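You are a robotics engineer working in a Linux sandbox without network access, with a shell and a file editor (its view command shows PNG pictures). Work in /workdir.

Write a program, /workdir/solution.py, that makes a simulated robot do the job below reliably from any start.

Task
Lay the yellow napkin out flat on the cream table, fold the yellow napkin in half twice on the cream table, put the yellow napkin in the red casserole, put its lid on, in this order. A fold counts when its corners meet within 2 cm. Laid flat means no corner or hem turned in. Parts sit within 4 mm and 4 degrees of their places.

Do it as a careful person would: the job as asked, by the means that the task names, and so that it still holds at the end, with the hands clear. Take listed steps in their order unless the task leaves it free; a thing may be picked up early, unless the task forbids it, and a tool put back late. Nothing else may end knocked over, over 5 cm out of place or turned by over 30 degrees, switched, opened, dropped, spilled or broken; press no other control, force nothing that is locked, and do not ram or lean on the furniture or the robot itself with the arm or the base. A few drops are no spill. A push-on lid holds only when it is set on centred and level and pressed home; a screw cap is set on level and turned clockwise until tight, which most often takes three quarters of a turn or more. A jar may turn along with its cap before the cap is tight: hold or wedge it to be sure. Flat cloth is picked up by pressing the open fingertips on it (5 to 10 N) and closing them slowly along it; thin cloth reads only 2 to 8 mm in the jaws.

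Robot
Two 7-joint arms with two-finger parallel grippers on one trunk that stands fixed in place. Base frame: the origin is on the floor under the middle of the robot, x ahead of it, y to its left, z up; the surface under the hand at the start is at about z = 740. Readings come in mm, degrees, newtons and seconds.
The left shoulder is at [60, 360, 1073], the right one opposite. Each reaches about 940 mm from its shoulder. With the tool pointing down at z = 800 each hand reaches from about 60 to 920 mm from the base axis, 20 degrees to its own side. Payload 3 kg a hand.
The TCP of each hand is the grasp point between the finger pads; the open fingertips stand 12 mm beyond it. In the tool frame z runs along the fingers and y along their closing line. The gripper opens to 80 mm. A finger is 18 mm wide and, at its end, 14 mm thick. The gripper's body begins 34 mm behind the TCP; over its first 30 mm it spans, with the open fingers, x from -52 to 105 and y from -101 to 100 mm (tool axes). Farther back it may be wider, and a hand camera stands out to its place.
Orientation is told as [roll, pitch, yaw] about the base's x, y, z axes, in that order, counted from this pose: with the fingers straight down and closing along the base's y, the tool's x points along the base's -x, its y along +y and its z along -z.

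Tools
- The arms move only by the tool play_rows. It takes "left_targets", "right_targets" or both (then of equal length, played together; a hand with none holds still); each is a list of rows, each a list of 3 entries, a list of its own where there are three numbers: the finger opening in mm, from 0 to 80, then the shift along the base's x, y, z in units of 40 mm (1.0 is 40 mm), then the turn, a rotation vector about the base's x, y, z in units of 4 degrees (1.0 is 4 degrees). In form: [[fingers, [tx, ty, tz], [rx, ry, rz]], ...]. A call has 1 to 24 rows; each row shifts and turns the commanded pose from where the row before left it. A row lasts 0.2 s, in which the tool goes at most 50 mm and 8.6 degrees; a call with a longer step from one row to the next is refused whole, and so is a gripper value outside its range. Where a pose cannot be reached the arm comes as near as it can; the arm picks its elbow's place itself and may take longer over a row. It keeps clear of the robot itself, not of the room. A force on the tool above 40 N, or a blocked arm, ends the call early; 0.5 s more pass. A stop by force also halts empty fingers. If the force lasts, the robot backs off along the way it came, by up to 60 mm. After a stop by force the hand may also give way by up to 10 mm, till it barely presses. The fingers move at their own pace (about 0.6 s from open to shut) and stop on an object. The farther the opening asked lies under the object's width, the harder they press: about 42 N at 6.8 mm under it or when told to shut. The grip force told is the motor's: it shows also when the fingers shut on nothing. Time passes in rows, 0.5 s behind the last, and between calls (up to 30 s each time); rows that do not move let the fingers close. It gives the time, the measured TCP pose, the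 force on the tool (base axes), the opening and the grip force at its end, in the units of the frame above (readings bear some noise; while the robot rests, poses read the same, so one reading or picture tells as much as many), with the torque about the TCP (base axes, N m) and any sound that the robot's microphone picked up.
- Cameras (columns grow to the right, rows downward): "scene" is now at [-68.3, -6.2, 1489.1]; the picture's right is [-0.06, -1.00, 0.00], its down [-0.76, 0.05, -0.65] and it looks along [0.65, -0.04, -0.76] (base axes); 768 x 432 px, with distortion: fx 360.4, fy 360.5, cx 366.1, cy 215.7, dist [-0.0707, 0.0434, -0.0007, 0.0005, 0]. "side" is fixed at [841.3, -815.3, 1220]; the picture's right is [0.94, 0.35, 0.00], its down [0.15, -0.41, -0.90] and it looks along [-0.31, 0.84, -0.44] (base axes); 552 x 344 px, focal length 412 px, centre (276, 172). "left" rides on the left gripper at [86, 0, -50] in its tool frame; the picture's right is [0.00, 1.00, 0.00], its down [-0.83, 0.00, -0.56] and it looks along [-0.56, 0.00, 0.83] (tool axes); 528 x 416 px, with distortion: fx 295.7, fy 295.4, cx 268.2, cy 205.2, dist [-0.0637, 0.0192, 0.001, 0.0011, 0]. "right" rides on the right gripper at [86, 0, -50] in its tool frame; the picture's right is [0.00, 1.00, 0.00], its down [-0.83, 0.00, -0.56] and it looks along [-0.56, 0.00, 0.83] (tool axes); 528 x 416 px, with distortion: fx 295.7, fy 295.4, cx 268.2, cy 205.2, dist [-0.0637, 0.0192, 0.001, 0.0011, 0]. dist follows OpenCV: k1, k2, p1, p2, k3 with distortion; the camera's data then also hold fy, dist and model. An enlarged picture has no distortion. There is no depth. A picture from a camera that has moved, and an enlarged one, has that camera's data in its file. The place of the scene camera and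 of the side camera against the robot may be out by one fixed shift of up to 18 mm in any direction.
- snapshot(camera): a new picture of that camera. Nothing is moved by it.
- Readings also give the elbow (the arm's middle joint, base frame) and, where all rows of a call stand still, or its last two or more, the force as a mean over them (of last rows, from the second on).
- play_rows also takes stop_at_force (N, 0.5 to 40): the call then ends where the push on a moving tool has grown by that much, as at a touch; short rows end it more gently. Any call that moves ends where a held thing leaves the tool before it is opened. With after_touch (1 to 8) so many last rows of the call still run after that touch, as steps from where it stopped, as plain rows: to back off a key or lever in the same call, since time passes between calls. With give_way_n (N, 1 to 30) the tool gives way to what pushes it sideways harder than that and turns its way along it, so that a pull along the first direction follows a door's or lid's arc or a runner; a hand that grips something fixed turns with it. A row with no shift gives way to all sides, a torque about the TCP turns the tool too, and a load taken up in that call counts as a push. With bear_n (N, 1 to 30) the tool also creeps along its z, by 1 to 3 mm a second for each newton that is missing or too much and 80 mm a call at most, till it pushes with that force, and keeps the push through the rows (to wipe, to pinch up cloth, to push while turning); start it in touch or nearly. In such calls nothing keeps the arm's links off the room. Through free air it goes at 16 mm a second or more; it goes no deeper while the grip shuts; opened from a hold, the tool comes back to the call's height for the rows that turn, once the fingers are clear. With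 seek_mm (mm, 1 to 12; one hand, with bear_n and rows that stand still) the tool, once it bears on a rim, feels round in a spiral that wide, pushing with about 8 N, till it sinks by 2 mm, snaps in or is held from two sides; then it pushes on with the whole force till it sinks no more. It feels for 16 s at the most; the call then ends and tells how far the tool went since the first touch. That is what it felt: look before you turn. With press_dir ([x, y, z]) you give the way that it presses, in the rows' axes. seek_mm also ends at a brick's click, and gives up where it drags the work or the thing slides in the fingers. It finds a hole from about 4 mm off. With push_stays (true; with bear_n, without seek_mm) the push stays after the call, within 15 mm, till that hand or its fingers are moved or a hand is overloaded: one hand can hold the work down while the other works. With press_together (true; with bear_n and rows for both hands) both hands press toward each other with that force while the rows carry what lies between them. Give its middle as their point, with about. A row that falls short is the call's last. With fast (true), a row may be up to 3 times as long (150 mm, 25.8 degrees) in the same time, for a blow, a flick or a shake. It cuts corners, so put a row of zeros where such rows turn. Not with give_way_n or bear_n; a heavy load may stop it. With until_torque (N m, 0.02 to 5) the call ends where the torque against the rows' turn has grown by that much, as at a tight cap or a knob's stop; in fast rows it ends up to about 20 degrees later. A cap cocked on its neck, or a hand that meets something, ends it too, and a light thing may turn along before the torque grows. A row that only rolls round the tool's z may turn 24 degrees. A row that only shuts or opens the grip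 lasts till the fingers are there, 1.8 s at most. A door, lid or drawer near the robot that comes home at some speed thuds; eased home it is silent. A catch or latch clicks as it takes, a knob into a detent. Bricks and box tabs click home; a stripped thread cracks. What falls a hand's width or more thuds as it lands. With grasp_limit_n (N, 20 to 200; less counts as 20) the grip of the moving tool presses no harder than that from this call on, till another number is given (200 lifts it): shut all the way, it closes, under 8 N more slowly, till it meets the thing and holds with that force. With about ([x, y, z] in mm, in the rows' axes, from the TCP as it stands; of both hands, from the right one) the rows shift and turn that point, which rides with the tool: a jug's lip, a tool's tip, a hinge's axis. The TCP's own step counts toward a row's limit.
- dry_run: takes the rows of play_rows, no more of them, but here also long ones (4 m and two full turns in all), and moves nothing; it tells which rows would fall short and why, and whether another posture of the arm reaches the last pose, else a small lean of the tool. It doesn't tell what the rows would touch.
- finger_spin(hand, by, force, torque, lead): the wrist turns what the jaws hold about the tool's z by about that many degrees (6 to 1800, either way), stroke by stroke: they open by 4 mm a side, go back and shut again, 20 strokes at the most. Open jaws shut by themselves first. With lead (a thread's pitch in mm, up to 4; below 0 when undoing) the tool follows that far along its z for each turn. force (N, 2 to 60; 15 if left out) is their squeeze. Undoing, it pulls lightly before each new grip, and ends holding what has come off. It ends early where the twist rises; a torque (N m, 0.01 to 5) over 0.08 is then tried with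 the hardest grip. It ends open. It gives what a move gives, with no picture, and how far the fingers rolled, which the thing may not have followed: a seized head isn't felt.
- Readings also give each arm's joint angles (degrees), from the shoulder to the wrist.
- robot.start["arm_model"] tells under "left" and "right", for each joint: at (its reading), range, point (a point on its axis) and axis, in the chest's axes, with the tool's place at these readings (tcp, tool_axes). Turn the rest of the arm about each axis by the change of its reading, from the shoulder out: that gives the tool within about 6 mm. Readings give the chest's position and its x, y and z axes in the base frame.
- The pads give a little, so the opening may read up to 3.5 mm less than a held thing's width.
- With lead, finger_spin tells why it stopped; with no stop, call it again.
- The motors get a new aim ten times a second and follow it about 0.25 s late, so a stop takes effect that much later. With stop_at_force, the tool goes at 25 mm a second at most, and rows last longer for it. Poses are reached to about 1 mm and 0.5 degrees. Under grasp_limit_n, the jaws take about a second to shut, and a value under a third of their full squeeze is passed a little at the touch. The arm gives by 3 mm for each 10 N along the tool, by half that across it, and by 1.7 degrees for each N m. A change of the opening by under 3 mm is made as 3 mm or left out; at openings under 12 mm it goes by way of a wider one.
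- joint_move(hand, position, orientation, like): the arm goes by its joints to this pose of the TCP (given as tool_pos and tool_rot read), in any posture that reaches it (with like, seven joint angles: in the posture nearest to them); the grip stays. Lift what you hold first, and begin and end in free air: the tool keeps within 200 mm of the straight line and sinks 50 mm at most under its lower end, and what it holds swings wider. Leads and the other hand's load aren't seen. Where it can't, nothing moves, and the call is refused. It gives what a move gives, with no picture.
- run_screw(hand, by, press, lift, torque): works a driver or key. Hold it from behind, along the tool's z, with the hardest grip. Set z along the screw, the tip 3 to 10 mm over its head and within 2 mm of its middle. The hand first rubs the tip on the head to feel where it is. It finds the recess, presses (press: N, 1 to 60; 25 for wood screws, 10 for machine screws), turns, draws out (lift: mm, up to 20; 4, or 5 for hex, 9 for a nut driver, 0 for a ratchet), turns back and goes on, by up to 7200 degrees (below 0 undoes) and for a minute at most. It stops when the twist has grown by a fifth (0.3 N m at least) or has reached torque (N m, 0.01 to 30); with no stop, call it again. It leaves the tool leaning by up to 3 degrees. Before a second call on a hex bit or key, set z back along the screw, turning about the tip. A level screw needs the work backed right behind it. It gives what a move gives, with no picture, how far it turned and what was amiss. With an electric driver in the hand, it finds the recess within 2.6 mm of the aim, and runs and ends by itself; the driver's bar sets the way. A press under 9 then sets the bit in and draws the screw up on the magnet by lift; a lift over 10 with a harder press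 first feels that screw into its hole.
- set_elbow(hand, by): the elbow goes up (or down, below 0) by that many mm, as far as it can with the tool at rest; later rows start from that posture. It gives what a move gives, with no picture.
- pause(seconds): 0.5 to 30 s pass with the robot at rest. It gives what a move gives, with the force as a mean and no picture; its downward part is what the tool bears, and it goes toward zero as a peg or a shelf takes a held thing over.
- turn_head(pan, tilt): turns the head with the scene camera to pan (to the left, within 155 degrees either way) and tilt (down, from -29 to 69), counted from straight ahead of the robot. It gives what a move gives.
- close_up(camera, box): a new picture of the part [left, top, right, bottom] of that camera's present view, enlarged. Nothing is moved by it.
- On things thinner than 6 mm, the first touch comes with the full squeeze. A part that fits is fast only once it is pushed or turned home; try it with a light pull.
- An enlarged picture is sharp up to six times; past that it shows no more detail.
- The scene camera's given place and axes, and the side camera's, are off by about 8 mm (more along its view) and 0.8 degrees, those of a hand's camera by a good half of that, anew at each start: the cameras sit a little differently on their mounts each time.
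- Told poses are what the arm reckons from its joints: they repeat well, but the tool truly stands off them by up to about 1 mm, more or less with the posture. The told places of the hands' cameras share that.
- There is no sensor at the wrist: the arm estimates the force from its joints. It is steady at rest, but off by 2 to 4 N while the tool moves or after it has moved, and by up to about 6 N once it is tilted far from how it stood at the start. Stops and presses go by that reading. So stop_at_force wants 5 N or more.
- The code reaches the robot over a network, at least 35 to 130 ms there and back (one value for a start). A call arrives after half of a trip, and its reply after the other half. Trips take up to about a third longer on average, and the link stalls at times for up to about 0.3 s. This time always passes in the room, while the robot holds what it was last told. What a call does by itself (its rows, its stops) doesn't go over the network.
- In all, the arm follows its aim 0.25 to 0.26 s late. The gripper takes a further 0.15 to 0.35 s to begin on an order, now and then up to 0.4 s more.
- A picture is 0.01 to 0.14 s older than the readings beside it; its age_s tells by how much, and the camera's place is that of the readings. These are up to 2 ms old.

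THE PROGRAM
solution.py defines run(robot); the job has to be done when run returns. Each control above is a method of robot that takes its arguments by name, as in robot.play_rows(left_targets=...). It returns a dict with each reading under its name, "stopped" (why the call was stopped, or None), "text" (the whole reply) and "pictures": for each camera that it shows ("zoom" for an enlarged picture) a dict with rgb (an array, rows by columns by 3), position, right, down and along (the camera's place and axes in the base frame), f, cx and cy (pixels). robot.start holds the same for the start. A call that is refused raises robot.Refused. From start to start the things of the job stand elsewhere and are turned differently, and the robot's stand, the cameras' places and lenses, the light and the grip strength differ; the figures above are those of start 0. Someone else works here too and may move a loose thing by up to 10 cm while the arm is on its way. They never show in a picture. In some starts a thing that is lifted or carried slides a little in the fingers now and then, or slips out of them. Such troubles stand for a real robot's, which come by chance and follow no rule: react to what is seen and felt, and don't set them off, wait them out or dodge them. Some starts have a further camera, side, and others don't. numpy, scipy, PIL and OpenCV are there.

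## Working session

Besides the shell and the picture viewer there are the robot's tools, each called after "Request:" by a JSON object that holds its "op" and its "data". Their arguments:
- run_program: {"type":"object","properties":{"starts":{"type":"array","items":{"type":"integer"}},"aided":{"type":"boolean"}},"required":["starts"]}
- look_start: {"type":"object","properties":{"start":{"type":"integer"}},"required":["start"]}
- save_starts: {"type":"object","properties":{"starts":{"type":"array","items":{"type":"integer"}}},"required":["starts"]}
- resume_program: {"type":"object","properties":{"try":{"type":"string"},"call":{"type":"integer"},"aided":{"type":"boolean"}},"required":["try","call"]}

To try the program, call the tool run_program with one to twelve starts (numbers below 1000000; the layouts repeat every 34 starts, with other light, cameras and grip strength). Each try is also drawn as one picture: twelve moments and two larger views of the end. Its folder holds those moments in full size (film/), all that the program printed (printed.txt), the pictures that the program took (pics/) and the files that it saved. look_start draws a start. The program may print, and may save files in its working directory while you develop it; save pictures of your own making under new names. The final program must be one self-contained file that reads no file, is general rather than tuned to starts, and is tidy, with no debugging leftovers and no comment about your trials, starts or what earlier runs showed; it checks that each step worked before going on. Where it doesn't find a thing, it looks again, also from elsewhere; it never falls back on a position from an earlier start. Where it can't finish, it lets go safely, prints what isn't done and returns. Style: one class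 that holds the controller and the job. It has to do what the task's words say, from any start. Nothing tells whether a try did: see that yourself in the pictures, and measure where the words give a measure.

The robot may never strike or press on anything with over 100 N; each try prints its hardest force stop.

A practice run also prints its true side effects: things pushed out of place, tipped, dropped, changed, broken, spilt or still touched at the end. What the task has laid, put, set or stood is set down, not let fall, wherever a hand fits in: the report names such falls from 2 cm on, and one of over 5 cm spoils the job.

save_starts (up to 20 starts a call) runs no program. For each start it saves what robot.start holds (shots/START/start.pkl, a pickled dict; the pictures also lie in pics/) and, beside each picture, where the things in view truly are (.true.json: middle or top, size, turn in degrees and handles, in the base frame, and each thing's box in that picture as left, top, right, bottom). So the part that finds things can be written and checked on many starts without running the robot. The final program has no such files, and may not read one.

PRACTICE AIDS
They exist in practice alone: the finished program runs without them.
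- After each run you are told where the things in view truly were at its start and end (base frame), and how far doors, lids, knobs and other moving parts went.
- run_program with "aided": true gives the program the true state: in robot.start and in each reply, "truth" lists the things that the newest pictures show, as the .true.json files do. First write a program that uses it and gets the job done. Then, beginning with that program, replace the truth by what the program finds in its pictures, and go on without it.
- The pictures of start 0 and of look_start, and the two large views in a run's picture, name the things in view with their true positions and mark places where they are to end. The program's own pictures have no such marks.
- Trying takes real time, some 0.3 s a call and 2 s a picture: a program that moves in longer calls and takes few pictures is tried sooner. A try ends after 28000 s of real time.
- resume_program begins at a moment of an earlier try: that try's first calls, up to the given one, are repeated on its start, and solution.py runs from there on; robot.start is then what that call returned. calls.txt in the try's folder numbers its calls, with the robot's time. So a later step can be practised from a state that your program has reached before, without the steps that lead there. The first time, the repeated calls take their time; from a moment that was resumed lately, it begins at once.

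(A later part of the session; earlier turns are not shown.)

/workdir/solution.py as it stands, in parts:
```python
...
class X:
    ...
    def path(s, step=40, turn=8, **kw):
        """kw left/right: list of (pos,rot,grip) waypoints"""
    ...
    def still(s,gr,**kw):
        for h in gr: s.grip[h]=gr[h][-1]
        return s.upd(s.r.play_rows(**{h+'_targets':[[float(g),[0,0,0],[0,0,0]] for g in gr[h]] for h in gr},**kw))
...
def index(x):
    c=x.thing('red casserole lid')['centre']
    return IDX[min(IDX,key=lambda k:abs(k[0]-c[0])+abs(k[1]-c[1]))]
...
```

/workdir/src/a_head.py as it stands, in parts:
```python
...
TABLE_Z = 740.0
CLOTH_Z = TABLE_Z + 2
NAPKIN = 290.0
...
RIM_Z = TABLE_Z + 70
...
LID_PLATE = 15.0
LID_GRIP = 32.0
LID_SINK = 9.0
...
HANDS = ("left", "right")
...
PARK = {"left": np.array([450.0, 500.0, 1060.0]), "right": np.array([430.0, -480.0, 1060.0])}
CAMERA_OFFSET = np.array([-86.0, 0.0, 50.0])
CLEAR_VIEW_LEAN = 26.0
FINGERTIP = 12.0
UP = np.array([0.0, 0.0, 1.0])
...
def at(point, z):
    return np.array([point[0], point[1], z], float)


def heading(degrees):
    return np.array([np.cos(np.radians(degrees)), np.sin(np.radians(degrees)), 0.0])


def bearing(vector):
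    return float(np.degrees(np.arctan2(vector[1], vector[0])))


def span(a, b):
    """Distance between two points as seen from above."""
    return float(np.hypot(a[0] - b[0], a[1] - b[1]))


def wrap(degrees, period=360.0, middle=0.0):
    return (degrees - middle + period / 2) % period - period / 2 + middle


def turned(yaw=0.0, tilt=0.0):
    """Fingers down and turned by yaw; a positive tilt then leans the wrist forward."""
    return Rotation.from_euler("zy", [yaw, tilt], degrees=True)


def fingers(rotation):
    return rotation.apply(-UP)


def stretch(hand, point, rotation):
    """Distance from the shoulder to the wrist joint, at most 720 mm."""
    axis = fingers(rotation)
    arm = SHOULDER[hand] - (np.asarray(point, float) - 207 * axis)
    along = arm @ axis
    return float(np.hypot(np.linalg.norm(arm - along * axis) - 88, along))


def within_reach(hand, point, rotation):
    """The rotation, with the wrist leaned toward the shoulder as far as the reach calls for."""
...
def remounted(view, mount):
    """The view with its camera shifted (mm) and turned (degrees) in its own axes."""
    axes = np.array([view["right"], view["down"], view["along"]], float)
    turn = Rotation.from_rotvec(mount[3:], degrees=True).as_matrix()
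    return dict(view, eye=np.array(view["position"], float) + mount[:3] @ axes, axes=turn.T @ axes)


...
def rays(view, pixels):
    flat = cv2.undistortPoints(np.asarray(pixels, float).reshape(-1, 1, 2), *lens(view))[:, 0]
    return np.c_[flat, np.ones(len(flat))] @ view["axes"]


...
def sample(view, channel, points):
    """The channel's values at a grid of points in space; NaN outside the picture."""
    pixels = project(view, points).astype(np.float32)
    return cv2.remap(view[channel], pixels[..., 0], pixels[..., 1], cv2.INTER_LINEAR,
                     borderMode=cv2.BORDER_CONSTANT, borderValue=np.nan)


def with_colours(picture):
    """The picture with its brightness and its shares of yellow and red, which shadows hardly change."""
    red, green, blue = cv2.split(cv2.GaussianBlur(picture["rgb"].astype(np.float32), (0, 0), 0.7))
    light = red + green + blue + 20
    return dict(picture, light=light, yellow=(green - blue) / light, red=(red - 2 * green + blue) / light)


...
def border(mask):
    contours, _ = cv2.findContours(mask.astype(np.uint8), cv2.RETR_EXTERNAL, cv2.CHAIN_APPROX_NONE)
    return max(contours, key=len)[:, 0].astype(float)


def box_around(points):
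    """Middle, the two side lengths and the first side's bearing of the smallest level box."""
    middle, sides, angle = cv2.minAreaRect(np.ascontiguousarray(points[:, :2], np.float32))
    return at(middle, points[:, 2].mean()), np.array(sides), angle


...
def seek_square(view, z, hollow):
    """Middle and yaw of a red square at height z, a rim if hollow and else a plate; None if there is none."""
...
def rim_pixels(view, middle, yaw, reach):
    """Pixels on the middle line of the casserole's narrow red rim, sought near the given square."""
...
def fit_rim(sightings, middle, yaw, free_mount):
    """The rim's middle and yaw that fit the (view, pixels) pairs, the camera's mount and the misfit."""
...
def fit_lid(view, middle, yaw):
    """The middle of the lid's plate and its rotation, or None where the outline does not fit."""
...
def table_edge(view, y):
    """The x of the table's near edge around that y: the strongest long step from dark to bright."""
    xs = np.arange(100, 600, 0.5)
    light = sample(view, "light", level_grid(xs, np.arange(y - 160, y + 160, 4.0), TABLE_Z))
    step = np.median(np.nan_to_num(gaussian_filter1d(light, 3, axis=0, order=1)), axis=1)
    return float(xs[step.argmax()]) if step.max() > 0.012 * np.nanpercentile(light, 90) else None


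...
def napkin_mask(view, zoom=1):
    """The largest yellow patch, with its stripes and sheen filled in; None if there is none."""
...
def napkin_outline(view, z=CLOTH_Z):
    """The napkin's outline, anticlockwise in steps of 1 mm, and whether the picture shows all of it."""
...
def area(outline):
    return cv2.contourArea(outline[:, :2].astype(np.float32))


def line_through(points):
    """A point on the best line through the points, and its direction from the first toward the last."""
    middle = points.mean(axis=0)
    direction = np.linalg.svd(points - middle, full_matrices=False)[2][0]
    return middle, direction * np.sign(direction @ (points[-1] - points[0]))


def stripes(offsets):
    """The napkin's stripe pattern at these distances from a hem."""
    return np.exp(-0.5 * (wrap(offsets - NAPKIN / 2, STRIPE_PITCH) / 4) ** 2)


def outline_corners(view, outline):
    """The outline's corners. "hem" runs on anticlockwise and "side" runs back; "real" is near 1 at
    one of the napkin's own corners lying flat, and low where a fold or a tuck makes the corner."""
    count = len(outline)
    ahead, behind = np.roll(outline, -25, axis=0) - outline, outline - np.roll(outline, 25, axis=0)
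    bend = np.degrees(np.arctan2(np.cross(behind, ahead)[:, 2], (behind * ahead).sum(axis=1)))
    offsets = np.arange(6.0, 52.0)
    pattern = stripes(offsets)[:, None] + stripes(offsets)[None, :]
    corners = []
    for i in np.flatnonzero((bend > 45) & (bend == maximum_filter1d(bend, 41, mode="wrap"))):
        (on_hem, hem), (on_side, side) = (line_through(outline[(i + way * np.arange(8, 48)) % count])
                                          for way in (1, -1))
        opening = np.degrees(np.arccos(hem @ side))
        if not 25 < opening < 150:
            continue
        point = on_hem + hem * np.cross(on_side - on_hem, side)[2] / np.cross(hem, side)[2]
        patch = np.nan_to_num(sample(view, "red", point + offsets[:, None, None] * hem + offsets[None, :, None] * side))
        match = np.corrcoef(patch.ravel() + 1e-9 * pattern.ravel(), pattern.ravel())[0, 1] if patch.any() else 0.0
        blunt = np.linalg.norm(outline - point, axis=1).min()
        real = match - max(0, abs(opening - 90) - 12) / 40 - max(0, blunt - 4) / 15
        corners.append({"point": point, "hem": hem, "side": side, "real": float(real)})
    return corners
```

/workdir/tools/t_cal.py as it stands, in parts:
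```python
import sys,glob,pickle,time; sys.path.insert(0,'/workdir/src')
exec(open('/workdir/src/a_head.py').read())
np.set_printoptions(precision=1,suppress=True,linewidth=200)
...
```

```bash
cd /workdir; python3 - <<'EOF'
s=open('src/a_head.py').read()
s=s.replace('''    step = np.median(np.nan_to_num(gaussian_filter1d(light, 3, axis=0, order=1)), axis=1)
''','''    step = np.percentile(np.nan_to_num(gaussian_filter1d(light, 3, axis=0, order=1)), 50, axis=1)
''').replace("np.percentile(np.nan_to_num(gaussian_filter1d(light, 3, axis=0, order=1)), 50, axis=1)","np.median(np.nan_to_num(gaussian_filter1d(light, 3, axis=0, order=1)), axis=1)")
s=s.replace('''"hem" runs on anticlockwise and "side" runs back; "real" is near 1 at
    one of the napkin's own corners lying flat, and low where a fold or a tuck makes the corner."""''','''The edge "onward" runs on anticlockwise and "back" runs back. "real" is
    high at one of the napkin's own corners lying flat, and low where a fold or a tuck makes the corner."""''')
a=s.index("        (on_hem, hem), (on_side, side)")
s=s[:a]+'''        (first, onward), (second, back) = (line_through(outline[(i + way * np.arange(8, 48)) % count])
                                           for way in (1, -1))
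        opening = np.degrees(np.arccos(onward @ back))
        if not 25 < opening < 150:
            continue
        point = first + onward * np.cross(second - first, back)[2] / np.cross(onward, back)[2]
        patch = sample(view, "red", point + offsets[:, None, None] * onward + offsets[None, :, None] * back)
        match = cv2.matchTemplate(np.nan_to_num(patch), pattern, cv2.TM_CCOEFF_NORMED)[0, 0]
        blunt = np.linalg.norm(outline - point, axis=1).min()
        real = match - max(0, abs(opening - 90) - 12) / 40 - max(0, blunt - 4) / 15
        corners.append({"point": point, "onward": onward, "back": back, "real": float(real)})
    return corners


def flat_corners(view, outline):
    """The four corners, anticlockwise from the near right one, if the napkin lies flat; else None."""
    corners = [corner for corner in outline_corners(view, outline) if corner["real"] > 0.15]
    if len(corners) != 4 or area(outline) < 0.93 * NAPKIN ** 2:
        return None
    points = np.array([corner["point"] for corner in corners])
    points = np.roll(points, -np.argmin(points[:, 0] + points[:, 1]), axis=0)
    sides = np.linalg.norm(points - np.roll(points, 1, axis=0), axis=1)
    skew = span(points[0], points[2]) - span(points[1], points[3])
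    return points if np.abs(sides - NAPKIN).max() < 13 and abs(skew) < 30 else None


def on_middle_stripe(view, point, along):
    """The nearest point of the stripe that runs by the point in that direction."""
    offsets = np.arange(-14, 14.1, 0.5)
    across = np.cross(UP, along)
    grid = point + offsets[:, None, None] * across + np.arange(-15.0, 30.0)[None, :, None] * along
    profile = gaussian_filter1d(np.nan_to_num(sample(view, "red", grid)).mean(axis=1), 4)
    shift = offsets[profile.argmax()]
    return point + across * shift if abs(shift) < 10 else point


def box_corners(outline, yaw):
    """The corners of a roughly rectangular outline whose first side runs along about that yaw,
    anticlockwise, from the lines along its four sides; and the bearing of the first side."""
    middle, _, angle = box_around(outline)
    yaw = wrap(angle, 90, yaw)
    starts = [int(np.argmax((outline - middle) @ heading(yaw - 135 + 90 * k))) for k in range(4)]
    corners = []
    for i in starts:
        (first, onward), (second, back) = (line_through(outline[(i + way * np.arange(12, 70)) % len(outline)])
                                           for way in (1, -1))
        crossing = np.cross(onward, back)[2]
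        point = first + onward * np.cross(second - first, back)[2] / crossing if crossing > 0.7 else outline[i]
        corners.append(point)
    return np.array(corners), yaw


def hanging_tip(view):
    """The ray to the lowest point of the hanging napkin; None if it is not in the picture."""
    mask = napkin_mask(view)
    if mask is None:
        return None
    pixels = border(mask)
    ray = rays(view, pixels)
    ray /= np.linalg.norm(ray, axis=1, keepdims=True)
    lowest = np.argmin(ray[:, 2])
    inside = pixels[lowest].min() > 2 and (pixels[lowest] < np.array(mask.shape[::-1]) - 3).all()
    return ray[lowest] if inside else None


def meeting_point(eyes, directions):
    """The point nearest to all the rays, and how far it is from the farthest."""
    across = [np.eye(3) - np.outer(direction, direction) for direction in directions]
    point = np.linalg.solve(sum(across), sum(a @ eye for a, eye in zip(across, eyes)))
    return point, max(np.linalg.norm(a @ (point - eye)) for a, eye in zip(across, eyes))
'''
s=s.replace("pattern = stripes(offsets)[:, None] + stripes(offsets)[None, :]","pattern = (stripes(offsets)[:, None] + stripes(offsets)[None, :]).astype(np.float32)")
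open('src/a_head.py','w').write(s)
EOF
cat > src/b_job.py <<'EOF'


# ---------------------------------------------------------------- the job

class NapkinJob:
    """Drives the two arms through the job. A step that does not work raises RuntimeError."""

    def __init__(self, robot):
        self.robot = robot
        self.reading = robot.start
        self.opening = {hand: 80.0 for hand in HANDS}
        self.mount = {camera: np.zeros(6) for camera in HANDS + ("scene",)}
        self.pot = None
        self.pot_yaw = 0.0
        self.edge = None
        self.line = None
        self.napkin = None

    # ------------------------------------------------------------ moving

    def position(self, hand):
        return np.array(self.reading[hand + "_tool_pos"], float)

    def rotation(self, hand):
        return Rotation.from_euler("xyz", self.reading[hand + "_tool_rot"], degrees=True)

    def gap(self, hand):
        return self.reading[hand + "_finger_gap"]

    def holds_cloth(self, hand):
        return self.opening[hand] == 0 and self.gap(hand) > 0.8

    def play(self, rows, **options):
        """Plays each hand's rows; False if they ended at a touch that was asked for."""
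        for first in range(0, len(next(iter(rows.values()))), 24):
            targets = {hand + "_targets": part[first:first + 24] for hand, part in rows.items()}
            self.reading = self.robot.play_rows(**targets, **options)
            if self.reading["stopped"] and "stop_at_force" in options:
                return False
            if self.reading["stopped"]:
                raise RuntimeError(self.reading["stopped"])
            if "short by" in self.reading["text"]:
                raise RuntimeError("a pose was out of reach")
        return True

    def move(self, ways, step=40.0, turn=8.0, **options):
        """Takes the hands along their ways together. A waypoint is (point, rotation, opening),
        where None or a missing entry keeps what is."""
        rows = {hand: [] for hand in ways}
        last = {hand: (self.position(hand), self.rotation(hand)) for hand in ways}
        wanted = {hand: self.rotation(hand) for hand in ways}
        for waypoints in zip(*ways.values()):
            legs = {}
            for hand, waypoint in zip(ways, waypoints):
                point, rotation, opening = (tuple(waypoint) + (None, None))[:3]
                point = last[hand][0] if point is None else np.array(point, float)
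                wanted[hand] = wanted[hand] if rotation is None else rotation
                rotation = within_reach(hand, point, wanted[hand])
                self.opening[hand] = self.opening[hand] if opening is None else float(opening)
                legs[hand] = point - last[hand][0], (rotation * last[hand][1].inv()).as_rotvec(degrees=True)
                last[hand] = point, rotation
            count = max(1, *(int(np.ceil(max(np.linalg.norm(shift) / step, np.linalg.norm(spin) / turn) - 1e-6))
                             for shift, spin in legs.values()))
            for hand, (shift, spin) in legs.items():
                rows[hand] += [[self.opening[hand], (shift / count / 40).tolist(), (spin / count / 4).tolist()]] * count
        return self.play(rows, **options)

    def go(self, hand, *waypoints, **options):
        return self.move({hand: waypoints}, **options)

    def carry(self, stations, step=25.0):
        """Moves both hands through stations, each a waypoint for either hand."""
        self.move({hand: [station[hand] for station in stations] for hand in HANDS}, step=step)

    def grip(self, hands, openings, **options):
        """Takes the fingers through the openings while the hands stand still."""
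        for hand in hands:
            self.opening[hand] = float(openings[-1])
        self.play({hand: [[float(opening), [0, 0, 0], [0, 0, 0]] for opening in openings] for hand in hands}, **options)

    def wait(self, seconds):
        self.reading = self.robot.pause(seconds=seconds)

    def park(self, *hands):
        """Raises the hands and takes them out of each other's way."""
        ways = {hand: [(at(self.position(hand), max(self.position(hand)[2], 900)),), (PARK[hand], turned(), 80)]
                for hand in hands if np.linalg.norm(self.position(hand) - PARK[hand]) > 5}
        if ways:
            self.move(ways)

    # ------------------------------------------------------------ looking

    def picture(self, camera):
        shot = self.robot.snapshot(camera=camera)["pictures"][camera]
        return remounted(with_colours(shot), self.mount[camera])

    def look(self, hand, target, height, yaw=0.0):
        """A picture of the target from that high over it, as straight down as the arm reaches."""
        for tilt in np.arange(CLEAR_VIEW_LEAN, -30, -2):
            rotation = turned(yaw) * turned(0, tilt)
            eye = target + height * (UP - np.tan(np.radians(CLEAR_VIEW_LEAN - tilt)) * heading(yaw))
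            point = eye - rotation.apply(CAMERA_OFFSET)
            if stretch(hand, point, rotation) < 680:
                break
        here = self.position(hand)
        self.go(hand, (at(here, max(here[2], min(point[2], 880))),), (point, rotation, 80))
        return self.picture(hand)

    def search(self, name, find):
        """Looks for a thing with the head's camera and then with the hands' until find(view) gives it."""
        self.park(*HANDS)
        for pan in (None, 0, 35, -35):
            if pan is not None:
                self.reading = self.robot.turn_head(pan=pan, tilt=52)
            found = find(self.picture("scene"))
            if found is not None:
                return found
        for hand, places in (("left", (700, 350, 50)), ("right", (-400, -100))):
            for y in places:
                for x in (420, 720):
                    found = find(self.look(hand, np.array([x, y, TABLE_Z]), 450))
                    if found is not None:
                        self.park(hand)
                        return found
            self.park(hand)
        raise RuntimeError(f"the {name} is nowhere to be seen")

    def sight_rim(self, hand, shift, height, yaw):
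        """Looks at the casserole from above, notes its place and gives the view and the rim's pixels."""
        for _ in range(3):
            view = self.look(hand, self.pot + shift, height, yaw)
            square = seek_square(view, RIM_Z, hollow=True)
            for reach in (16, 11):
                pixels = square and rim_pixels(view, *square, reach)
                square = None if pixels is None else fit_rim([(view, pixels)], *square, free_mount=False)[:2]
            if square:
                self.pot, self.pot_yaw = square
                return view, pixels
            self.pot, self.pot_yaw = self.search("casserole", lambda view: seek_square(view, RIM_Z, hollow=True))
        raise RuntimeError("the casserole's rim is not clear to see")

    def calibrate(self, hand):
        """Finds how the hand's camera sits on its mount, from four views of the casserole's rim."""
        for _ in range(3):
            sightings = [self.sight_rim(hand, np.array([0, y, 0]), height, yaw)
                         for y, height, yaw in ((60, 320, -55), (-60, 270, -55), (-60, 320, 55), (60, 270, 55))]
            middle, yaw, mount, misfit = fit_rim(sightings, self.pot, self.pot_yaw, free_mount=True)
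            if misfit < 1.5:
                self.pot, self.pot_yaw, self.mount[hand] = middle, yaw, mount
                return
        raise RuntimeError("the views of the casserole do not agree")

    def survey(self):
        """Finds the casserole and the table's edge, and chooses the free place to work at."""
        self.pot, self.pot_yaw = self.search("casserole", lambda view: seek_square(view, RIM_Z, hollow=True))
        self.calibrate("right")
        self.park("right")
        self.calibrate("left")
        self.line = max(275.0, self.pot[1] + 230)
        for x, y in ((370, 640), (330, 500), (450, 640)):
            self.edge = table_edge(self.look("left", np.array([x, y, TABLE_Z]), 330), y)
            if self.edge is not None:
                self.edge += 5
                return
        raise RuntimeError("the table's edge is not to be seen")

    def find_napkin(self):
        def middle(view):
            outline, _ = napkin_outline(view)
            if outline is not None and area(outline) > 4000 and np.abs(outline[:, :2]).max() < 1300:
                return box_around(outline)[0]
            return None

        self.napkin = self.search("napkin", middle)

    def see_napkin(self, height, hand="left"):
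        """The view and the outline of the whole napkin, seen from straight above it."""
        for _ in range(4):
            view = self.look(hand, self.napkin, height)
            outline, whole = napkin_outline(view)
            if outline is None:
                break
            aimed, self.napkin = self.napkin, box_around(outline)[0]
            if whole and span(aimed, self.napkin) < 0.15 * height:
                return view, outline
            height = min(height + (0 if whole else 40), 480)
        raise RuntimeError("the napkin is not in view")

    # ------------------------------------------------------------ handling cloth

    def pinch(self, spots, gap, force, slowly=False):
        """Presses the open fingertips on the cloth and closes them; gives the hands that caught none."""
        def station(z):
            return {hand: (at(point, z), turned(yaw), gap) for hand, (point, yaw) in spots.items()}

        self.move({hand: [station(z)[hand] for z in (TABLE_Z + 100, TABLE_Z + 29)] for hand in spots})
        self.move({hand: [station(TABLE_Z + 17)[hand]] for hand in spots})
        self.grip(spots, [gap] * 3, bear_n=force)
        try:
            self.grip(spots, list(range(gap - 6, 11, -6) if slowly else ()) + [0, 0], bear_n=force)
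        except RuntimeError as stop:
            print("The pinch was stopped:", stop)
        self.move({hand: [station(TABLE_Z + 28)[hand][:2]] for hand in spots}, step=15)
        return [hand for hand in spots if not self.holds_cloth(hand)]

    def unpinch(self, strokes):
        """Presses the pinched ridge on the table and opens the fingers so that they smooth it out.
        A stroke is (opening, direction in which one finger spreads, pull that follows)."""
        self.move({hand: [(at(self.position(hand), TABLE_Z + 16),)] for hand in strokes})
        self.grip(strokes, [0] * 3, bear_n=4)
        self.move({hand: [(self.position(hand) + out * gap * k / 8, None, gap * k / 4) for k in (1, 2, 3, 4)]
                   + [(self.position(hand) + out * gap / 2 + pull,)] for hand, (gap, out, pull) in strokes.items()},
                  step=8, bear_n=4)

    def pull_taut(self, most, force, slack):
        """Draws the left hand away until the cloth between the hands is taut; gives their distance."""
        away = heading(bearing(self.position("left") - self.position("right")))
        self.go("left", (self.position("left") + away * most,), step=5, stop_at_force=force)
        self.go("left", (self.position("left") - away * slack,))
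        self.check_holding(*HANDS)
        return span(self.position("left"), self.position("right"))

    def check_holding(self, *hands):
        for hand in hands:
            if not self.holds_cloth(hand):
                raise RuntimeError(f"the {hand} hand does not hold the napkin")

    def slide(self, point, yaw, way, gap):
        """Slides the folded napkin over the table under the left hand's open fingertips."""
        self.go("left", (at(point, TABLE_Z + 110), turned(yaw), gap), (at(point, TABLE_Z + 30),),
                (at(point, TABLE_Z + 18),))
        self.grip(["left"], [gap] * 3, bear_n=5.5)
        for place, yaw in way:
            self.go("left", (at(place, self.position("left")[2]), turned(yaw)), step=20, turn=4, bear_n=5.5)
        self.go("left", (at(self.position("left"), TABLE_Z + 60),))

    def take_overhang(self, y):
        """Takes what juts over the table's near edge between the left hand's fingers."""
        rotation, gap = turned(90, -75), 56
        axis = fingers(rotation)

        def lower_tip_at(x, z, opening):
            point = np.array([self.edge + x, y, TABLE_Z + z]) - FINGERTIP * axis + np.cross(axis, heading(90)) * opening / 2
            return point, rotation, opening

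        self.go("left", ([self.edge + 90, y, 900], turned(90), gap), lower_tip_at(-40, 50, gap),
                lower_tip_at(-55, -28, gap), lower_tip_at(-9, -28, gap), step=30)
        self.go("left", lower_tip_at(-9, 2, gap), step=8)
        self.go("left", *[lower_tip_at(-9, 2, opening) for opening in [48, 40, 32, 24, 16, 0, 0, 0]], step=30)
        self.check_holding("left")

    # ------------------------------------------------------------ laying the napkin flat

    def pick_corner(self):
        """The right hand pinches up the best corner that it reaches."""
        for attempt in range(4):
            view, outline = self.see_napkin(420, "right")
            corners = [corner for corner in outline_corners(view, outline) if corner["point"][1] < self.line + 10]
            corner = max(corners, key=lambda corner: corner["real"] - corner["point"][0] / 1000)
            inward = bearing(corner["onward"] + corner["back"])
            spot = corner["point"] + heading(inward) * 33 + heading(inward + 90) * 4
            if not self.pinch({"right": (spot, inward - 90)}, 36 + 3 * attempt, 7 + attempt, slowly=attempt > 0):
                return
            self.go("right", (at(spot, TABLE_Z + 40), None, 40))
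        raise RuntimeError("no corner could be pinched")

    def take_hanging_tip(self):
        """The right hand lets the napkin hang and the left takes its lowest tip; gives the length between."""
        hook, level = np.array([520.0, -60.0, 1310.0]), Rotation.from_euler("yz", [-80, -90], degrees=True)
        here = self.position("right")
        self.move({"right": [(at(here, max(800, here[2])),), ([520, (here[1] - 60) / 2 - 40, 1150],), (hook, turned())],
                   "left": [(None,), ([540, 420, 1050], turned(-90), 80), ([600, 300, 990], turned(-90, 0))]})
        eyes, directions = [], []
        for x in (600, 460):
            self.go("left", ([x, 170, 980], level))
            self.wait(0.5)
            view = self.picture("left")
            eyes.append(view["eye"])
            directions.append(hanging_tip(view))
        self.check_holding("right")
        if any(direction is None for direction in directions):
            raise RuntimeError("the hanging napkin's tip is not to be seen")
        tip, miss = meeting_point(eyes, directions)
        if miss > 10 or span(tip, hook) > 150:
            raise RuntimeError("the hanging napkin's tip is unclear")
        spot = tip + 22 * UP + 4 * fingers(level)
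        self.go("left", (spot - 80 * fingers(level),), (spot,), step=30)
        self.grip(["left"], [0, 0])
        self.check_holding("left")
        return float(np.linalg.norm(tip - self.position("right")))

    def lay_triangle(self, width):
        """Lays the napkin down from two opposite corners, so that a third one points away; gives that one."""
        x, y = self.edge + 80, self.line
        way = [(x + 275, 1060), (x + 265, 1010), (x + 190, 940), (x + 50, 790), (x, TABLE_Z + 24)]
        half_level = Rotation.from_euler("yz", [-45, -90], degrees=True)
        self.move({"left": [([500, self.position("left")[1] + 150, 1030], half_level),
                            ([480, 40 + width / 2, 1100], turned(-90))] + [([a, y + width, z],) for a, z in way],
                   "right": [([500, -90, 1220],), ([480, 40 - width / 2, 1100], turned())]
                   + [([a, y, z],) for a, z in way]}, step=35)
        self.grip(["left"], [36, 36])
        self.napkin = np.array([x + 80, y + 190, CLOTH_Z])
        view = self.look("left", self.napkin, 380)
        outline, _ = napkin_outline(view)
        held = self.position("right")
        for corner in [] if outline is None else outline_corners(view, outline):
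            hem = corner["point"] - held
            if corner["real"] > 0.2 and abs(span(corner["point"], held) - 265) < 30 \
                    and hem[0] > 100 and hem @ corner["back"] < -200:
                return corner
        return None

    def spread(self, corner):
        """Holds the napkin by one hem, wipes the rest over the table's edge and draws it on to the table."""
        spot = corner["point"] + 20 * corner["back"] + 30 * corner["onward"]
        if self.pinch({"left": (spot, wrap(bearing(corner["back"]), 360, -90))}, 44, 6):
            self.go("left", (at(spot, TABLE_Z + 40), None, 50))
            return False
        y, far = self.line, max(525.0, self.edge + 245)
        self.move({"left": [(at(spot, 850),), ([450, y + 215, 1050], turned(-90))],
                   "right": [(self.position("right") + 90 * UP,), ([450, y, 1050], turned(45))]}, step=30)
        width = self.pull_taut(50, 6, 2)

        def station(x, z, tilt):
            return {"left": ([x, y + width, z], turned(-90, tilt)), "right": ([x, y, z], turned(45, 0.6 * max(tilt, 0)))}

        self.carry([station(self.edge - 35, 1050, 45)])
        self.wait(0.5)
        self.carry([station(self.edge - 35, 900, 45), station(self.edge + 40, 890, 35), station(far - 40, 805, 0),
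                    station(far - 15, 785, -25), station(far, 775, -25)])
        self.carry([station(far, 764, -25), station(far + 4, 759, 0)], step=10)
        self.unpinch({"left": (44, heading(0), np.array([25, 0, 0])), "right": (36, heading(-45), np.array([25, -4, 0]))})
        self.napkin = np.array([far - 70, y + 120, CLOTH_Z])
        self.move({hand: [(self.position(hand) + 80 * UP,)] for hand in HANDS})
        self.park("right")
        return True

    def lay_flat(self):
        self.find_napkin()
        self.park("left")
        self.pick_corner()
        for _ in range(3):
            length = self.take_hanging_tip()
            corner = self.lay_triangle(length - 22)
            if corner is not None and self.spread(corner):
                return
        raise RuntimeError("no second corner came free")

    # ------------------------------------------------------------ folding

    def first_fold(self):
        """Lifts the flat napkin by its middle stripe and lays it down with one half on the other."""
        for attempt in range(3):
            view, outline = self.see_napkin(400)
            corners = flat_corners(view, outline)
            if corners is None:
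                raise RuntimeError("the napkin does not lie flat")
            right, left = corners[:2].mean(axis=0), corners[2:].mean(axis=0)
            yaw = bearing(left - right)
            spots = {"right": (on_middle_stripe(view, right + 25 * heading(yaw), heading(yaw)), yaw),
                     "left": (on_middle_stripe(view, left - 25 * heading(yaw), -heading(yaw)), yaw - 180)}
            self.carry([{hand: (at(point, 900) + 30 * heading(turn + 180), turned(turn))
                         for hand, (point, turn) in spots.items()}], step=40)
            missed = self.pinch(spots, 56, 6 + attempt, slowly=attempt > 0)
            if not missed:
                break
            self.unpinch({hand: (56, np.zeros(3), np.zeros(3)) for hand in HANDS})
            self.move({hand: [(self.position(hand) + 80 * UP,)] for hand in HANDS})
            self.park("right")
        else:
            raise RuntimeError("the flat napkin could not be pinched")
        width = span(spots["left"][0], spots["right"][0])

        def station(x, z, tilt):
            return {"left": ([self.edge + x, self.line + width, z], turned(-90, tilt)),
                    "right": ([self.edge + x, self.line, z], turned(90, tilt))}

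        self.carry([{hand: (at(point, 850),) for hand, (point, _) in spots.items()}, station(150, 935, 10)])
        width = self.pull_taut(25, 5, 3)
        self.carry([station(-15, 935, 45), station(-15, 830, 45), station(50, 815, 40), station(130, 785, 25),
                    station(190, 764, 15)])
        self.check_holding(*HANDS)
        self.move({hand: [(None, None, 24), (None,), (self.position(hand) + [22, 0, 12],),
                          (self.position(hand) + [22, 0, 60],)] for hand in HANDS}, step=15)
        self.park("right")
        self.napkin = np.array([self.edge + 140, self.line + 120, CLOTH_Z])

    def second_fold(self):
        """Slides one end of the strip over the table's edge, takes it there and lays it on the other end."""
        y, overhang = 680.0, 33.0
        _, outline = self.see_napkin(330)
        corners, yaw = box_corners(outline, 0)
        self.note("strip", corners)
        hems = corners[[0, 3]].mean(axis=0)
        self.slide(hems + 68 * heading(yaw) + 20 * heading(yaw + 90), yaw,
                   [([self.edge + 230, y - 90], 55), ([self.edge + 170, y], 90), ([self.edge - overhang + 125, y], 90)], 80)
        self.napkin = np.array([self.edge - overhang + NAPKIN / 2, y, CLOTH_Z])
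        for attempt in range(4):
            _, outline = self.see_napkin(350)
            corners, _ = box_corners(outline, 0)
            self.note("turned", corners)
            near, far = corners[:2]
            yaw = bearing(far - near)
            if abs(yaw) < 3 and abs(self.edge + NAPKIN - 2 - far[0] - overhang) < 4:
                break
            self.slide(far - 144 * heading(yaw) + 68 * heading(yaw + 90), yaw + 90,
                       [([self.edge - overhang + 144, y], 90)], 80)
        self.take_overhang(near[1] + 62)
        start, end = self.edge - 5, far[0] - overhang - 3
        arc = []
        for share in np.arange(1, 9) / 8:
            rotation = turned(90, -75 + 105 * share)
            tip = np.array([start + (end - start) * (1 - np.cos(np.pi * share)) / 2, near[1] + 62 + (far - near)[1] * share,
                            CLOTH_Z + 20 * share + 0.4 * (end - start) * np.sin(np.pi * share)])
            arc.append((tip - FINGERTIP * fingers(rotation), rotation))
        self.go("left", *arc, step=20)
        self.check_holding("left")
        here = self.position("left")
        self.go("left", (None, None, 16), (None,), (here + [40, 0, 5],), (here + [45, 0, 60],), step=12)
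        self.napkin = np.array([far[0] - 70, y, CLOTH_Z])

    # ------------------------------------------------------------ the casserole

    def stow(self):
        """Takes the folded napkin by its four corners together and lays it in the casserole."""
        y, overhang = 680.0, 40.0
        _, outline = self.see_napkin(280)
        corners, yaw = box_corners(outline, 0)
        self.note("square", corners)
        self.slide(corners[1] + 88 * heading(yaw + 135), yaw + 90,
                   [([self.edge + 150, y], 30), ([self.edge + 120, y], -45), ([self.edge - overhang + 88, y], -45)], 50)
        self.napkin = np.array([self.edge + 60, y, CLOTH_Z])
        _, outline = self.see_napkin(300)
        corners, yaw = box_corners(outline, 45)
        self.note("diamond", corners)
        self.take_overhang(outline[outline[:, 0] < self.edge - 12, 1].mean())
        here, yaw = self.position("left"), self.pot_yaw + 45

        def over_pot(back, z):
            return at(self.pot + back * heading(yaw + 90), z), turned(yaw)

        self.go("left", (here + [30, 0, 60], turned(90, -55)), ([self.edge + 110, here[1], 900], turned(90, -15)),
                ([470, 500, 1000], turned(45)), over_pot(97, 1000), step=25)
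        self.wait(1)
        self.check_holding("left")
        self.go("left", over_pot(97, 930), over_pot(89, 913), over_pot(47, 869), over_pot(-7, 802), over_pot(-38, 783),
                step=15)
        self.go("left", (None, None, 16), (None,), over_pot(-84, 783), over_pot(-84, 850), step=12)
        self.note("in", self.look("left", self.pot, 270))

    def see_lid(self, hand, guess):
        """The middle of the lid's plate and its rotation, seen from above; None if it is not there."""
        view = self.look(hand, guess, 320)
        square = seek_square(view, guess[2], hollow=False)
        return square and fit_lid(view, *square)

    def put_lid_on(self):
        hand = "left"
        self.sight_rim(hand, np.zeros(3), 270, 0)
        guess, _ = self.search("lid", lambda view: seek_square(view, TABLE_Z + LID_PLATE, hollow=False))
        middle, turn = self.see_lid(hand, guess)
        self.note("lid", (middle, turn))
        twist = wrap(self.pot_yaw - turn.as_euler("zyx", degrees=True)[0], 90)
        knob = at(middle, TABLE_Z + LID_GRIP)
        rotation = within_reach(hand, knob, turned(-twist / 2))
        self.go(hand, (knob + 70 * UP, rotation, 64), (knob + 30 * UP,))
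        self.go(hand, (knob,), step=20)
        self.grip([hand], [0, 0, 0])
        rotation = turned(twist) * rotation
        seated = RIM_Z - LID_SINK + LID_GRIP
        self.go(hand, (at(knob, seated + 32),), step=20)
        self.go(hand, (at(self.pot, seated + 32), rotation), step=25)
        self.go(hand, (at(self.pot, seated + 15),))
        self.go(hand, (at(self.pot, seated - 10),), step=5, stop_at_force=8)
        self.grip([hand], [60, 60])
        self.go(hand, (self.position(hand) + 70 * UP,))
        self.note("on", self.see_lid(hand, at(self.pot, RIM_Z - LID_SINK + LID_PLATE)))
        self.park(hand)

    def note(self, tag, value):
        pass

    def run(self):
        self.survey()
        self.lay_flat()
        self.first_fold()
        self.second_fold()
        self.stow()
        self.put_lid_on()


def run(robot):
    NapkinJob(robot).run()
EOF
cat > src/dev.py <<'EOF'


# ================================================================ development only
import pickle, traceback, sys, builtins
np.set_printoptions(precision=1, suppress=True, linewidth=200)
_log = open('log.txt', 'w')
def print(*a): builtins.print(*a, file=_log, flush=True)
class Spy:
    def __init__(s, robot): s.r = robot; s.start = robot.start; s.Refused = robot.Refused; s.truth = {}; s.t = 0; s.n = 0; s.keep(robot.start)
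    def keep(s, o):
        t = o.get('truth')
        if t: s.truth.update({x['name']: x for x in (t['things'] if isinstance(t, dict) else t)})
        s.t = o.get('t', s.t)
    def __getattr__(s, name):
        def call(**k):
            o = getattr(s.r, name)(**k); s.n += 1; s.keep(o)
            if o.get('stopped') and 'stop_at_force' not in k: print('STOP', s.n, round(s.t), o['stopped'][:150])
            if 'short by' in o.get('text', ''): print('SHORT', s.n, [l for l in o['text'].split('\n') if 'short by' in l][0][-110:], np.round(o['left_joint angles']), np.round(o['right_joint angles']))
            return o
        return call
def _oc(job):
    n = job.robot.truth.get('yellow napkin')
    return None if n is None else np.array(n['own_corners'], float)
def _state(job):
    n = job.robot.truth.get('yellow napkin')
    if n is None: return ''
    oc = _oc(job); D = np.linalg.norm(oc[:, None] - oc[None], axis=2)
    return f"open {n['lies_open']} top {n['top_z']:.0f} pair {np.sort(D + 999 * np.eye(4), 1)[:, 0].max():.0f} all {D.max():.0f} oc {oc.astype(int).tolist()}"
class Dev(NapkinJob):
    k = 0
    def picture(s, camera):
        v = super().picture(camera); s.k += 1
        f = sys._getframe(1); names = []
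        while f and len(names) < 8:
            if f.f_code.co_name not in ('look', 'wrapped', 'see_napkin', '<listcomp>', 'picture'): names.append(f.f_code.co_name)
            f = f.f_back
        tag = names[0]
        if tag != 'sight_rim' or SAVE_ALL:
            pickle.dump(({a: b for a, b in v.items() if a not in ('light', 'yellow', 'red')}, list(s.robot.truth.values())), open(f'v{s.k:02d}_{tag}_{camera}.pkl', 'wb'))
        if tag not in ('sight_rim', 'search', 'survey', 'see_lid'): print(f'  pic {s.k} call {s.robot.n} {tag}', _state(s))
        return v
    def note(s, tag, value):
        if isinstance(value, np.ndarray): print('  note', tag, value[:, :2].round().astype(int).tolist(), np.linalg.norm(value - np.roll(value, -1, 0), axis=1).round())
        elif isinstance(value, tuple): print('  note', tag, value[0], value[1].as_euler('zyx', degrees=True), s.robot.truth.get('red casserole lid'))
def _wrap(name):
    inner = getattr(NapkinJob, name)
    def wrapped(s, *a, **k):
        try: r = inner(s, *a, **k)
        except Exception as e:
            if not getattr(e, 'seen', 0): print('FAIL', name, s.robot.n, round(s.robot.t), repr(e)[:160]); e.seen = 1
            raise
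        extra = ''
        if name in ('calibrate', 'survey'): extra = f"pot {s.pot} {s.pot_yaw:.1f} true {s.robot.truth.get('hot box', {}).get('top')} edge {s.edge} mount {s.mount[a[0]] if a else ''}"
        if name in ('pinch', 'take_overhang', 'take_hanging_tip', 'pull_taut'): extra = f"gaps {s.gap('left')} {s.gap('right')} L {s.position('left')} R {s.position('right')}"
        print(name, s.robot.n, round(s.robot.t), '' if r is None or isinstance(r, dict) else r, extra)
        return r
    setattr(Dev, name, wrapped)
for _n in 'calibrate survey pinch pull_taut take_overhang take_hanging_tip pick_corner lay_triangle spread lay_flat first_fold second_fold stow put_lid_on'.split():
    if hasattr(NapkinJob, _n): _wrap(_n)
SAVE_ALL = False
def run(robot):
    job = Dev(Spy(robot))
    try: DEV(job)
    except Exception: print('EXC', traceback.format_exc()[-600:])
def DEV(job): job.run()
EOF
cat > tools/build.sh <<'EOF'
#!/bin/bash
cd /workdir
if [ "$1" = final ]; then cat src/a_head.py src/b_job.py > solution.py; else (cat src/a_head.py src/b_job.py src/dev.py; echo "$1") > solution.py; fi
python3 -c "import ast;ast.parse(open('solution.py').read())"
EOF
chmod +x tools/build.sh; tools/build.sh "SAVE_ALL=True"; python3 - <<'EOF'
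import sys; sys.path.insert(0,'tools')
from t_cal import *
Rot=Rotation
def rpy(r,p,y): return Rot.from_euler('xyz',[r,p,y],degrees=True)
dirv=heading
scoop=lambda az,tilt,side: Rot.from_rotvec(np.radians(tilt)*dirv(az-90))*rpy(0,0,az+side*90)
print((scoop(0,75,1)*turned(90,-75).inv()).magnitude(), (rpy(0,-80,-90)*Rot.from_euler("yz",[-80,-90],degrees=True).inv()).magnitude(), (Rot.from_rotvec([0,.3,0])*rpy(0,0,45)*turned(45,np.degrees(.3)).inv()).magnitude())
z=fingers(turned(90,-75)); print(z,np.array([-z[2],0,z[0]]),np.cross(z,heading(90)))
EOF
```

```text
0.0 0.0 5.732467154385379e-17
[ 1.   0.  -0.3] [0.3 0.  1. ] [ 0.3 -0.   1. ]
```

Request:
{"op": "run_program", "data": {"starts": [101,102,103,104,105,106], "aided": true}}

```text
start 101: the program ran to its end; ended at 170 s after 90 calls; force stops 0; side effects: chapati cloth is still touched; picture: runs/071_start101/film.png
truly, at the start (base frame, mm): yellow napkin middle [668.0, -290.0, 746.0], its own corners [[597.0, -300.0, 741.0], [506.0, -407.0, 742.0], [671.0, -223.0, 749.0], [853.0, -204.0, 746.0]], 53% lying open; cream table top [647.0, 345.0, 740.0], turned -90.0 degrees; hot box top [415.0, -20.0, 748.0], turned -90.0 degrees; red casserole lid middle [738.0, 7.0, 763.0], turned -97.0 degrees; red casserole middle [415.0, -20.0, 775.0], turned -90.0 degrees
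truly, at the end (base frame, mm): yellow napkin middle [392.0, 405.0, 807.0], its own corners [[373.0, 422.0, 741.0], [370.0, 268.0, 867.0], [495.0, 480.0, 887.0], [401.0, 577.0, 749.0]], 49% lying open; cream table top [647.0, 345.0, 740.0], turned -90.0 degrees; hot box top [415.0, -20.0, 748.0], turned -90.0 degrees; red casserole lid middle [738.0, 7.0, 763.0], turned -97.0 degrees; red casserole middle [415.0, -20.0, 775.0], turned -90.0 degrees

start 102: the program ran to its end; ended at 156 s after 84 calls; force stops 0; side effects: none; picture: runs/071_start102/film.png
truly, at the start (base frame, mm): yellow napkin middle [601.0, -295.0, 746.0], its own corners [[530.0, -298.0, 741.0], [427.0, -397.0, 742.0], [607.0, -229.0, 748.0], [794.0, -228.0, 749.0]], 53% lying open; cream table top [647.0, 345.0, 740.0], turned -90.0 degrees; hot box top [415.0, -20.0, 748.0], turned -90.0 degrees; red casserole lid middle [736.0, 67.0, 763.0], turned 24.0 degrees; red casserole middle [415.0, -20.0, 775.0], turned -90.0 degrees
truly, at the end (base frame, mm): yellow napkin middle [480.0, 415.0, 741.0], its own corners [[316.0, 292.0, 741.0], [606.0, 255.0, 741.0], [615.0, 503.0, 742.0], [355.0, 580.0, 742.0]], 94% lying open; cream table top [647.0, 345.0, 740.0], turned -90.0 degrees; hot box top [415.0, -20.0, 748.0], turned -90.0 degrees; red casserole lid middle [736.0, 67.0, 763.0], turned 24.0 degrees

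start 103: the program ran to its end; ended at 197 s after 95 calls; force stops 0; side effects: chapati cloth is still touched; picture: runs/071_start103/film.png
truly, at the start (base frame, mm): yellow napkin middle [671.0, -247.0, 746.0], its own corners [[598.0, -236.0, 741.0], [480.0, -309.0, 743.0], [695.0, -187.0, 748.0], [873.0, -221.0, 750.0]], 53% lying open; cream table top [697.0, 395.0, 740.0], turned -90.0 degrees; hot box top [465.0, 30.0, 748.0], turned -90.0 degrees; red casserole lid middle [775.0, 61.0, 763.0], turned 111.0 degrees; red casserole middle [465.0, 30.0, 775.0], turned -90.0 degrees
truly, at the end (base frame, mm): yellow napkin middle [411.0, 679.0, 738.0], its own corners [[557.0, 617.0, 745.0], [555.0, 612.0, 741.0], [290.0, 612.0, 705.0], [284.0, 608.0, 710.0]], 47% lying open; cream table top [697.0, 395.0, 740.0], turned -90.0 degrees; hot box top [465.0, 30.0, 748.0], turned -90.0 degrees; red casserole lid middle [775.0, 61.0, 763.0], turned 111.0 degrees

start 104: the program ran to its end; ended at 249 s after 122 calls; force stops 0; side effects: chapati cloth is still touched; picture: runs/071_start104/film.png
truly, at the start (base frame, mm): yellow napkin middle [682.0, -289.0, 746.0], its own corners [[609.0, -296.0, 741.0], [518.0, -405.0, 743.0], [688.0, -223.0, 748.0], [869.0, -205.0, 749.0]], 54% lying open; cream table top [647.0, 345.0, 740.0], turned -90.0 degrees; hot box top [415.0, -20.0, 748.0], turned -90.0 degrees; red casserole lid middle [730.0, 27.0, 763.0], turned 17.0 degrees; red casserole middle [415.0, -20.0, 775.0], turned -90.0 degrees
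truly, at the end (base frame, mm): yellow napkin middle [359.0, 679.0, 738.0], its own corners [[504.0, 612.0, 749.0], [502.0, 605.0, 741.0], [241.0, 611.0, 705.0], [226.0, 615.0, 710.0]], 47% lying open; cream table top [647.0, 345.0, 740.0], turned -90.0 degrees; hot box top [415.0, -20.0, 748.0], turned -90.0 degrees; red casserole lid middle [730.0, 27.0, 763.0], turned 17.0 degrees

start 105: the program ran to its end; ended at 173 s after 92 calls; force stops 0; side effects: none; picture: runs/071_start105/film.png
truly, at the start (base frame, mm): yellow napkin middle [592.0, -320.0, 746.0], its own corners [[512.0, -321.0, 741.0], [416.0, -415.0, 743.0], [607.0, -257.0, 753.0], [785.0, -259.0, 754.0]], 53% lying open; cream table top [647.0, 295.0, 740.0], turned -90.0 degrees; hot box top [415.0, -70.0, 748.0], turned -90.0 degrees; red casserole lid middle [771.0, -48.0, 763.0], turned 113.0 degrees; red casserole middle [415.0, -70.0, 775.0], turned -90.0 degrees
truly, at the end (base frame, mm): yellow napkin middle [466.0, 391.0, 741.0], its own corners [[306.0, 260.0, 741.0], [597.0, 239.0, 741.0], [597.0, 485.0, 741.0], [335.0, 552.0, 741.0]], 96% lying open; cream table top [647.0, 295.0, 740.0], turned -90.0 degrees; hot box top [415.0, -70.0, 748.0], turned -90.0 degrees; red casserole lid middle [771.0, -48.0, 763.0], turned 113.0 degrees

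start 106: the program ran to its end; ended at 145 s after 72 calls; force stops 0; side effects: chapati cloth is still touched; picture: runs/071_start106/film.png
truly, at the start (base frame, mm): yellow napkin middle [685.0, -290.0, 745.0], its own corners [[603.0, -281.0, 741.0], [506.0, -381.0, 743.0], [699.0, -228.0, 743.0], [880.0, -236.0, 755.0]], 53% lying open; cream table top [647.0, 345.0, 740.0], turned -90.0 degrees; hot box top [415.0, -20.0, 748.0], turned -90.0 degrees; red casserole lid middle [742.0, 46.0, 763.0], turned -30.0 degrees; red casserole middle [415.0, -20.0, 775.0], turned -90.0 degrees
truly, at the end (base frame, mm): yellow napkin middle [363.0, 444.0, 750.0], its own corners [[530.0, 461.0, 741.0], [362.0, 257.0, 752.0], [376.0, 478.0, 741.0], [335.0, 631.0, 760.0]], 56% lying open; cream table top [647.0, 345.0, 740.0], turned -90.0 degrees; hot box top [415.0, -20.0, 748.0], turned -90.0 degrees; red casserole lid middle [742.0, 46.0, 763.0], turned -30.0 degrees; red casserole middle [415.0, -20.0, 775.0], turned -90.0 degrees
```

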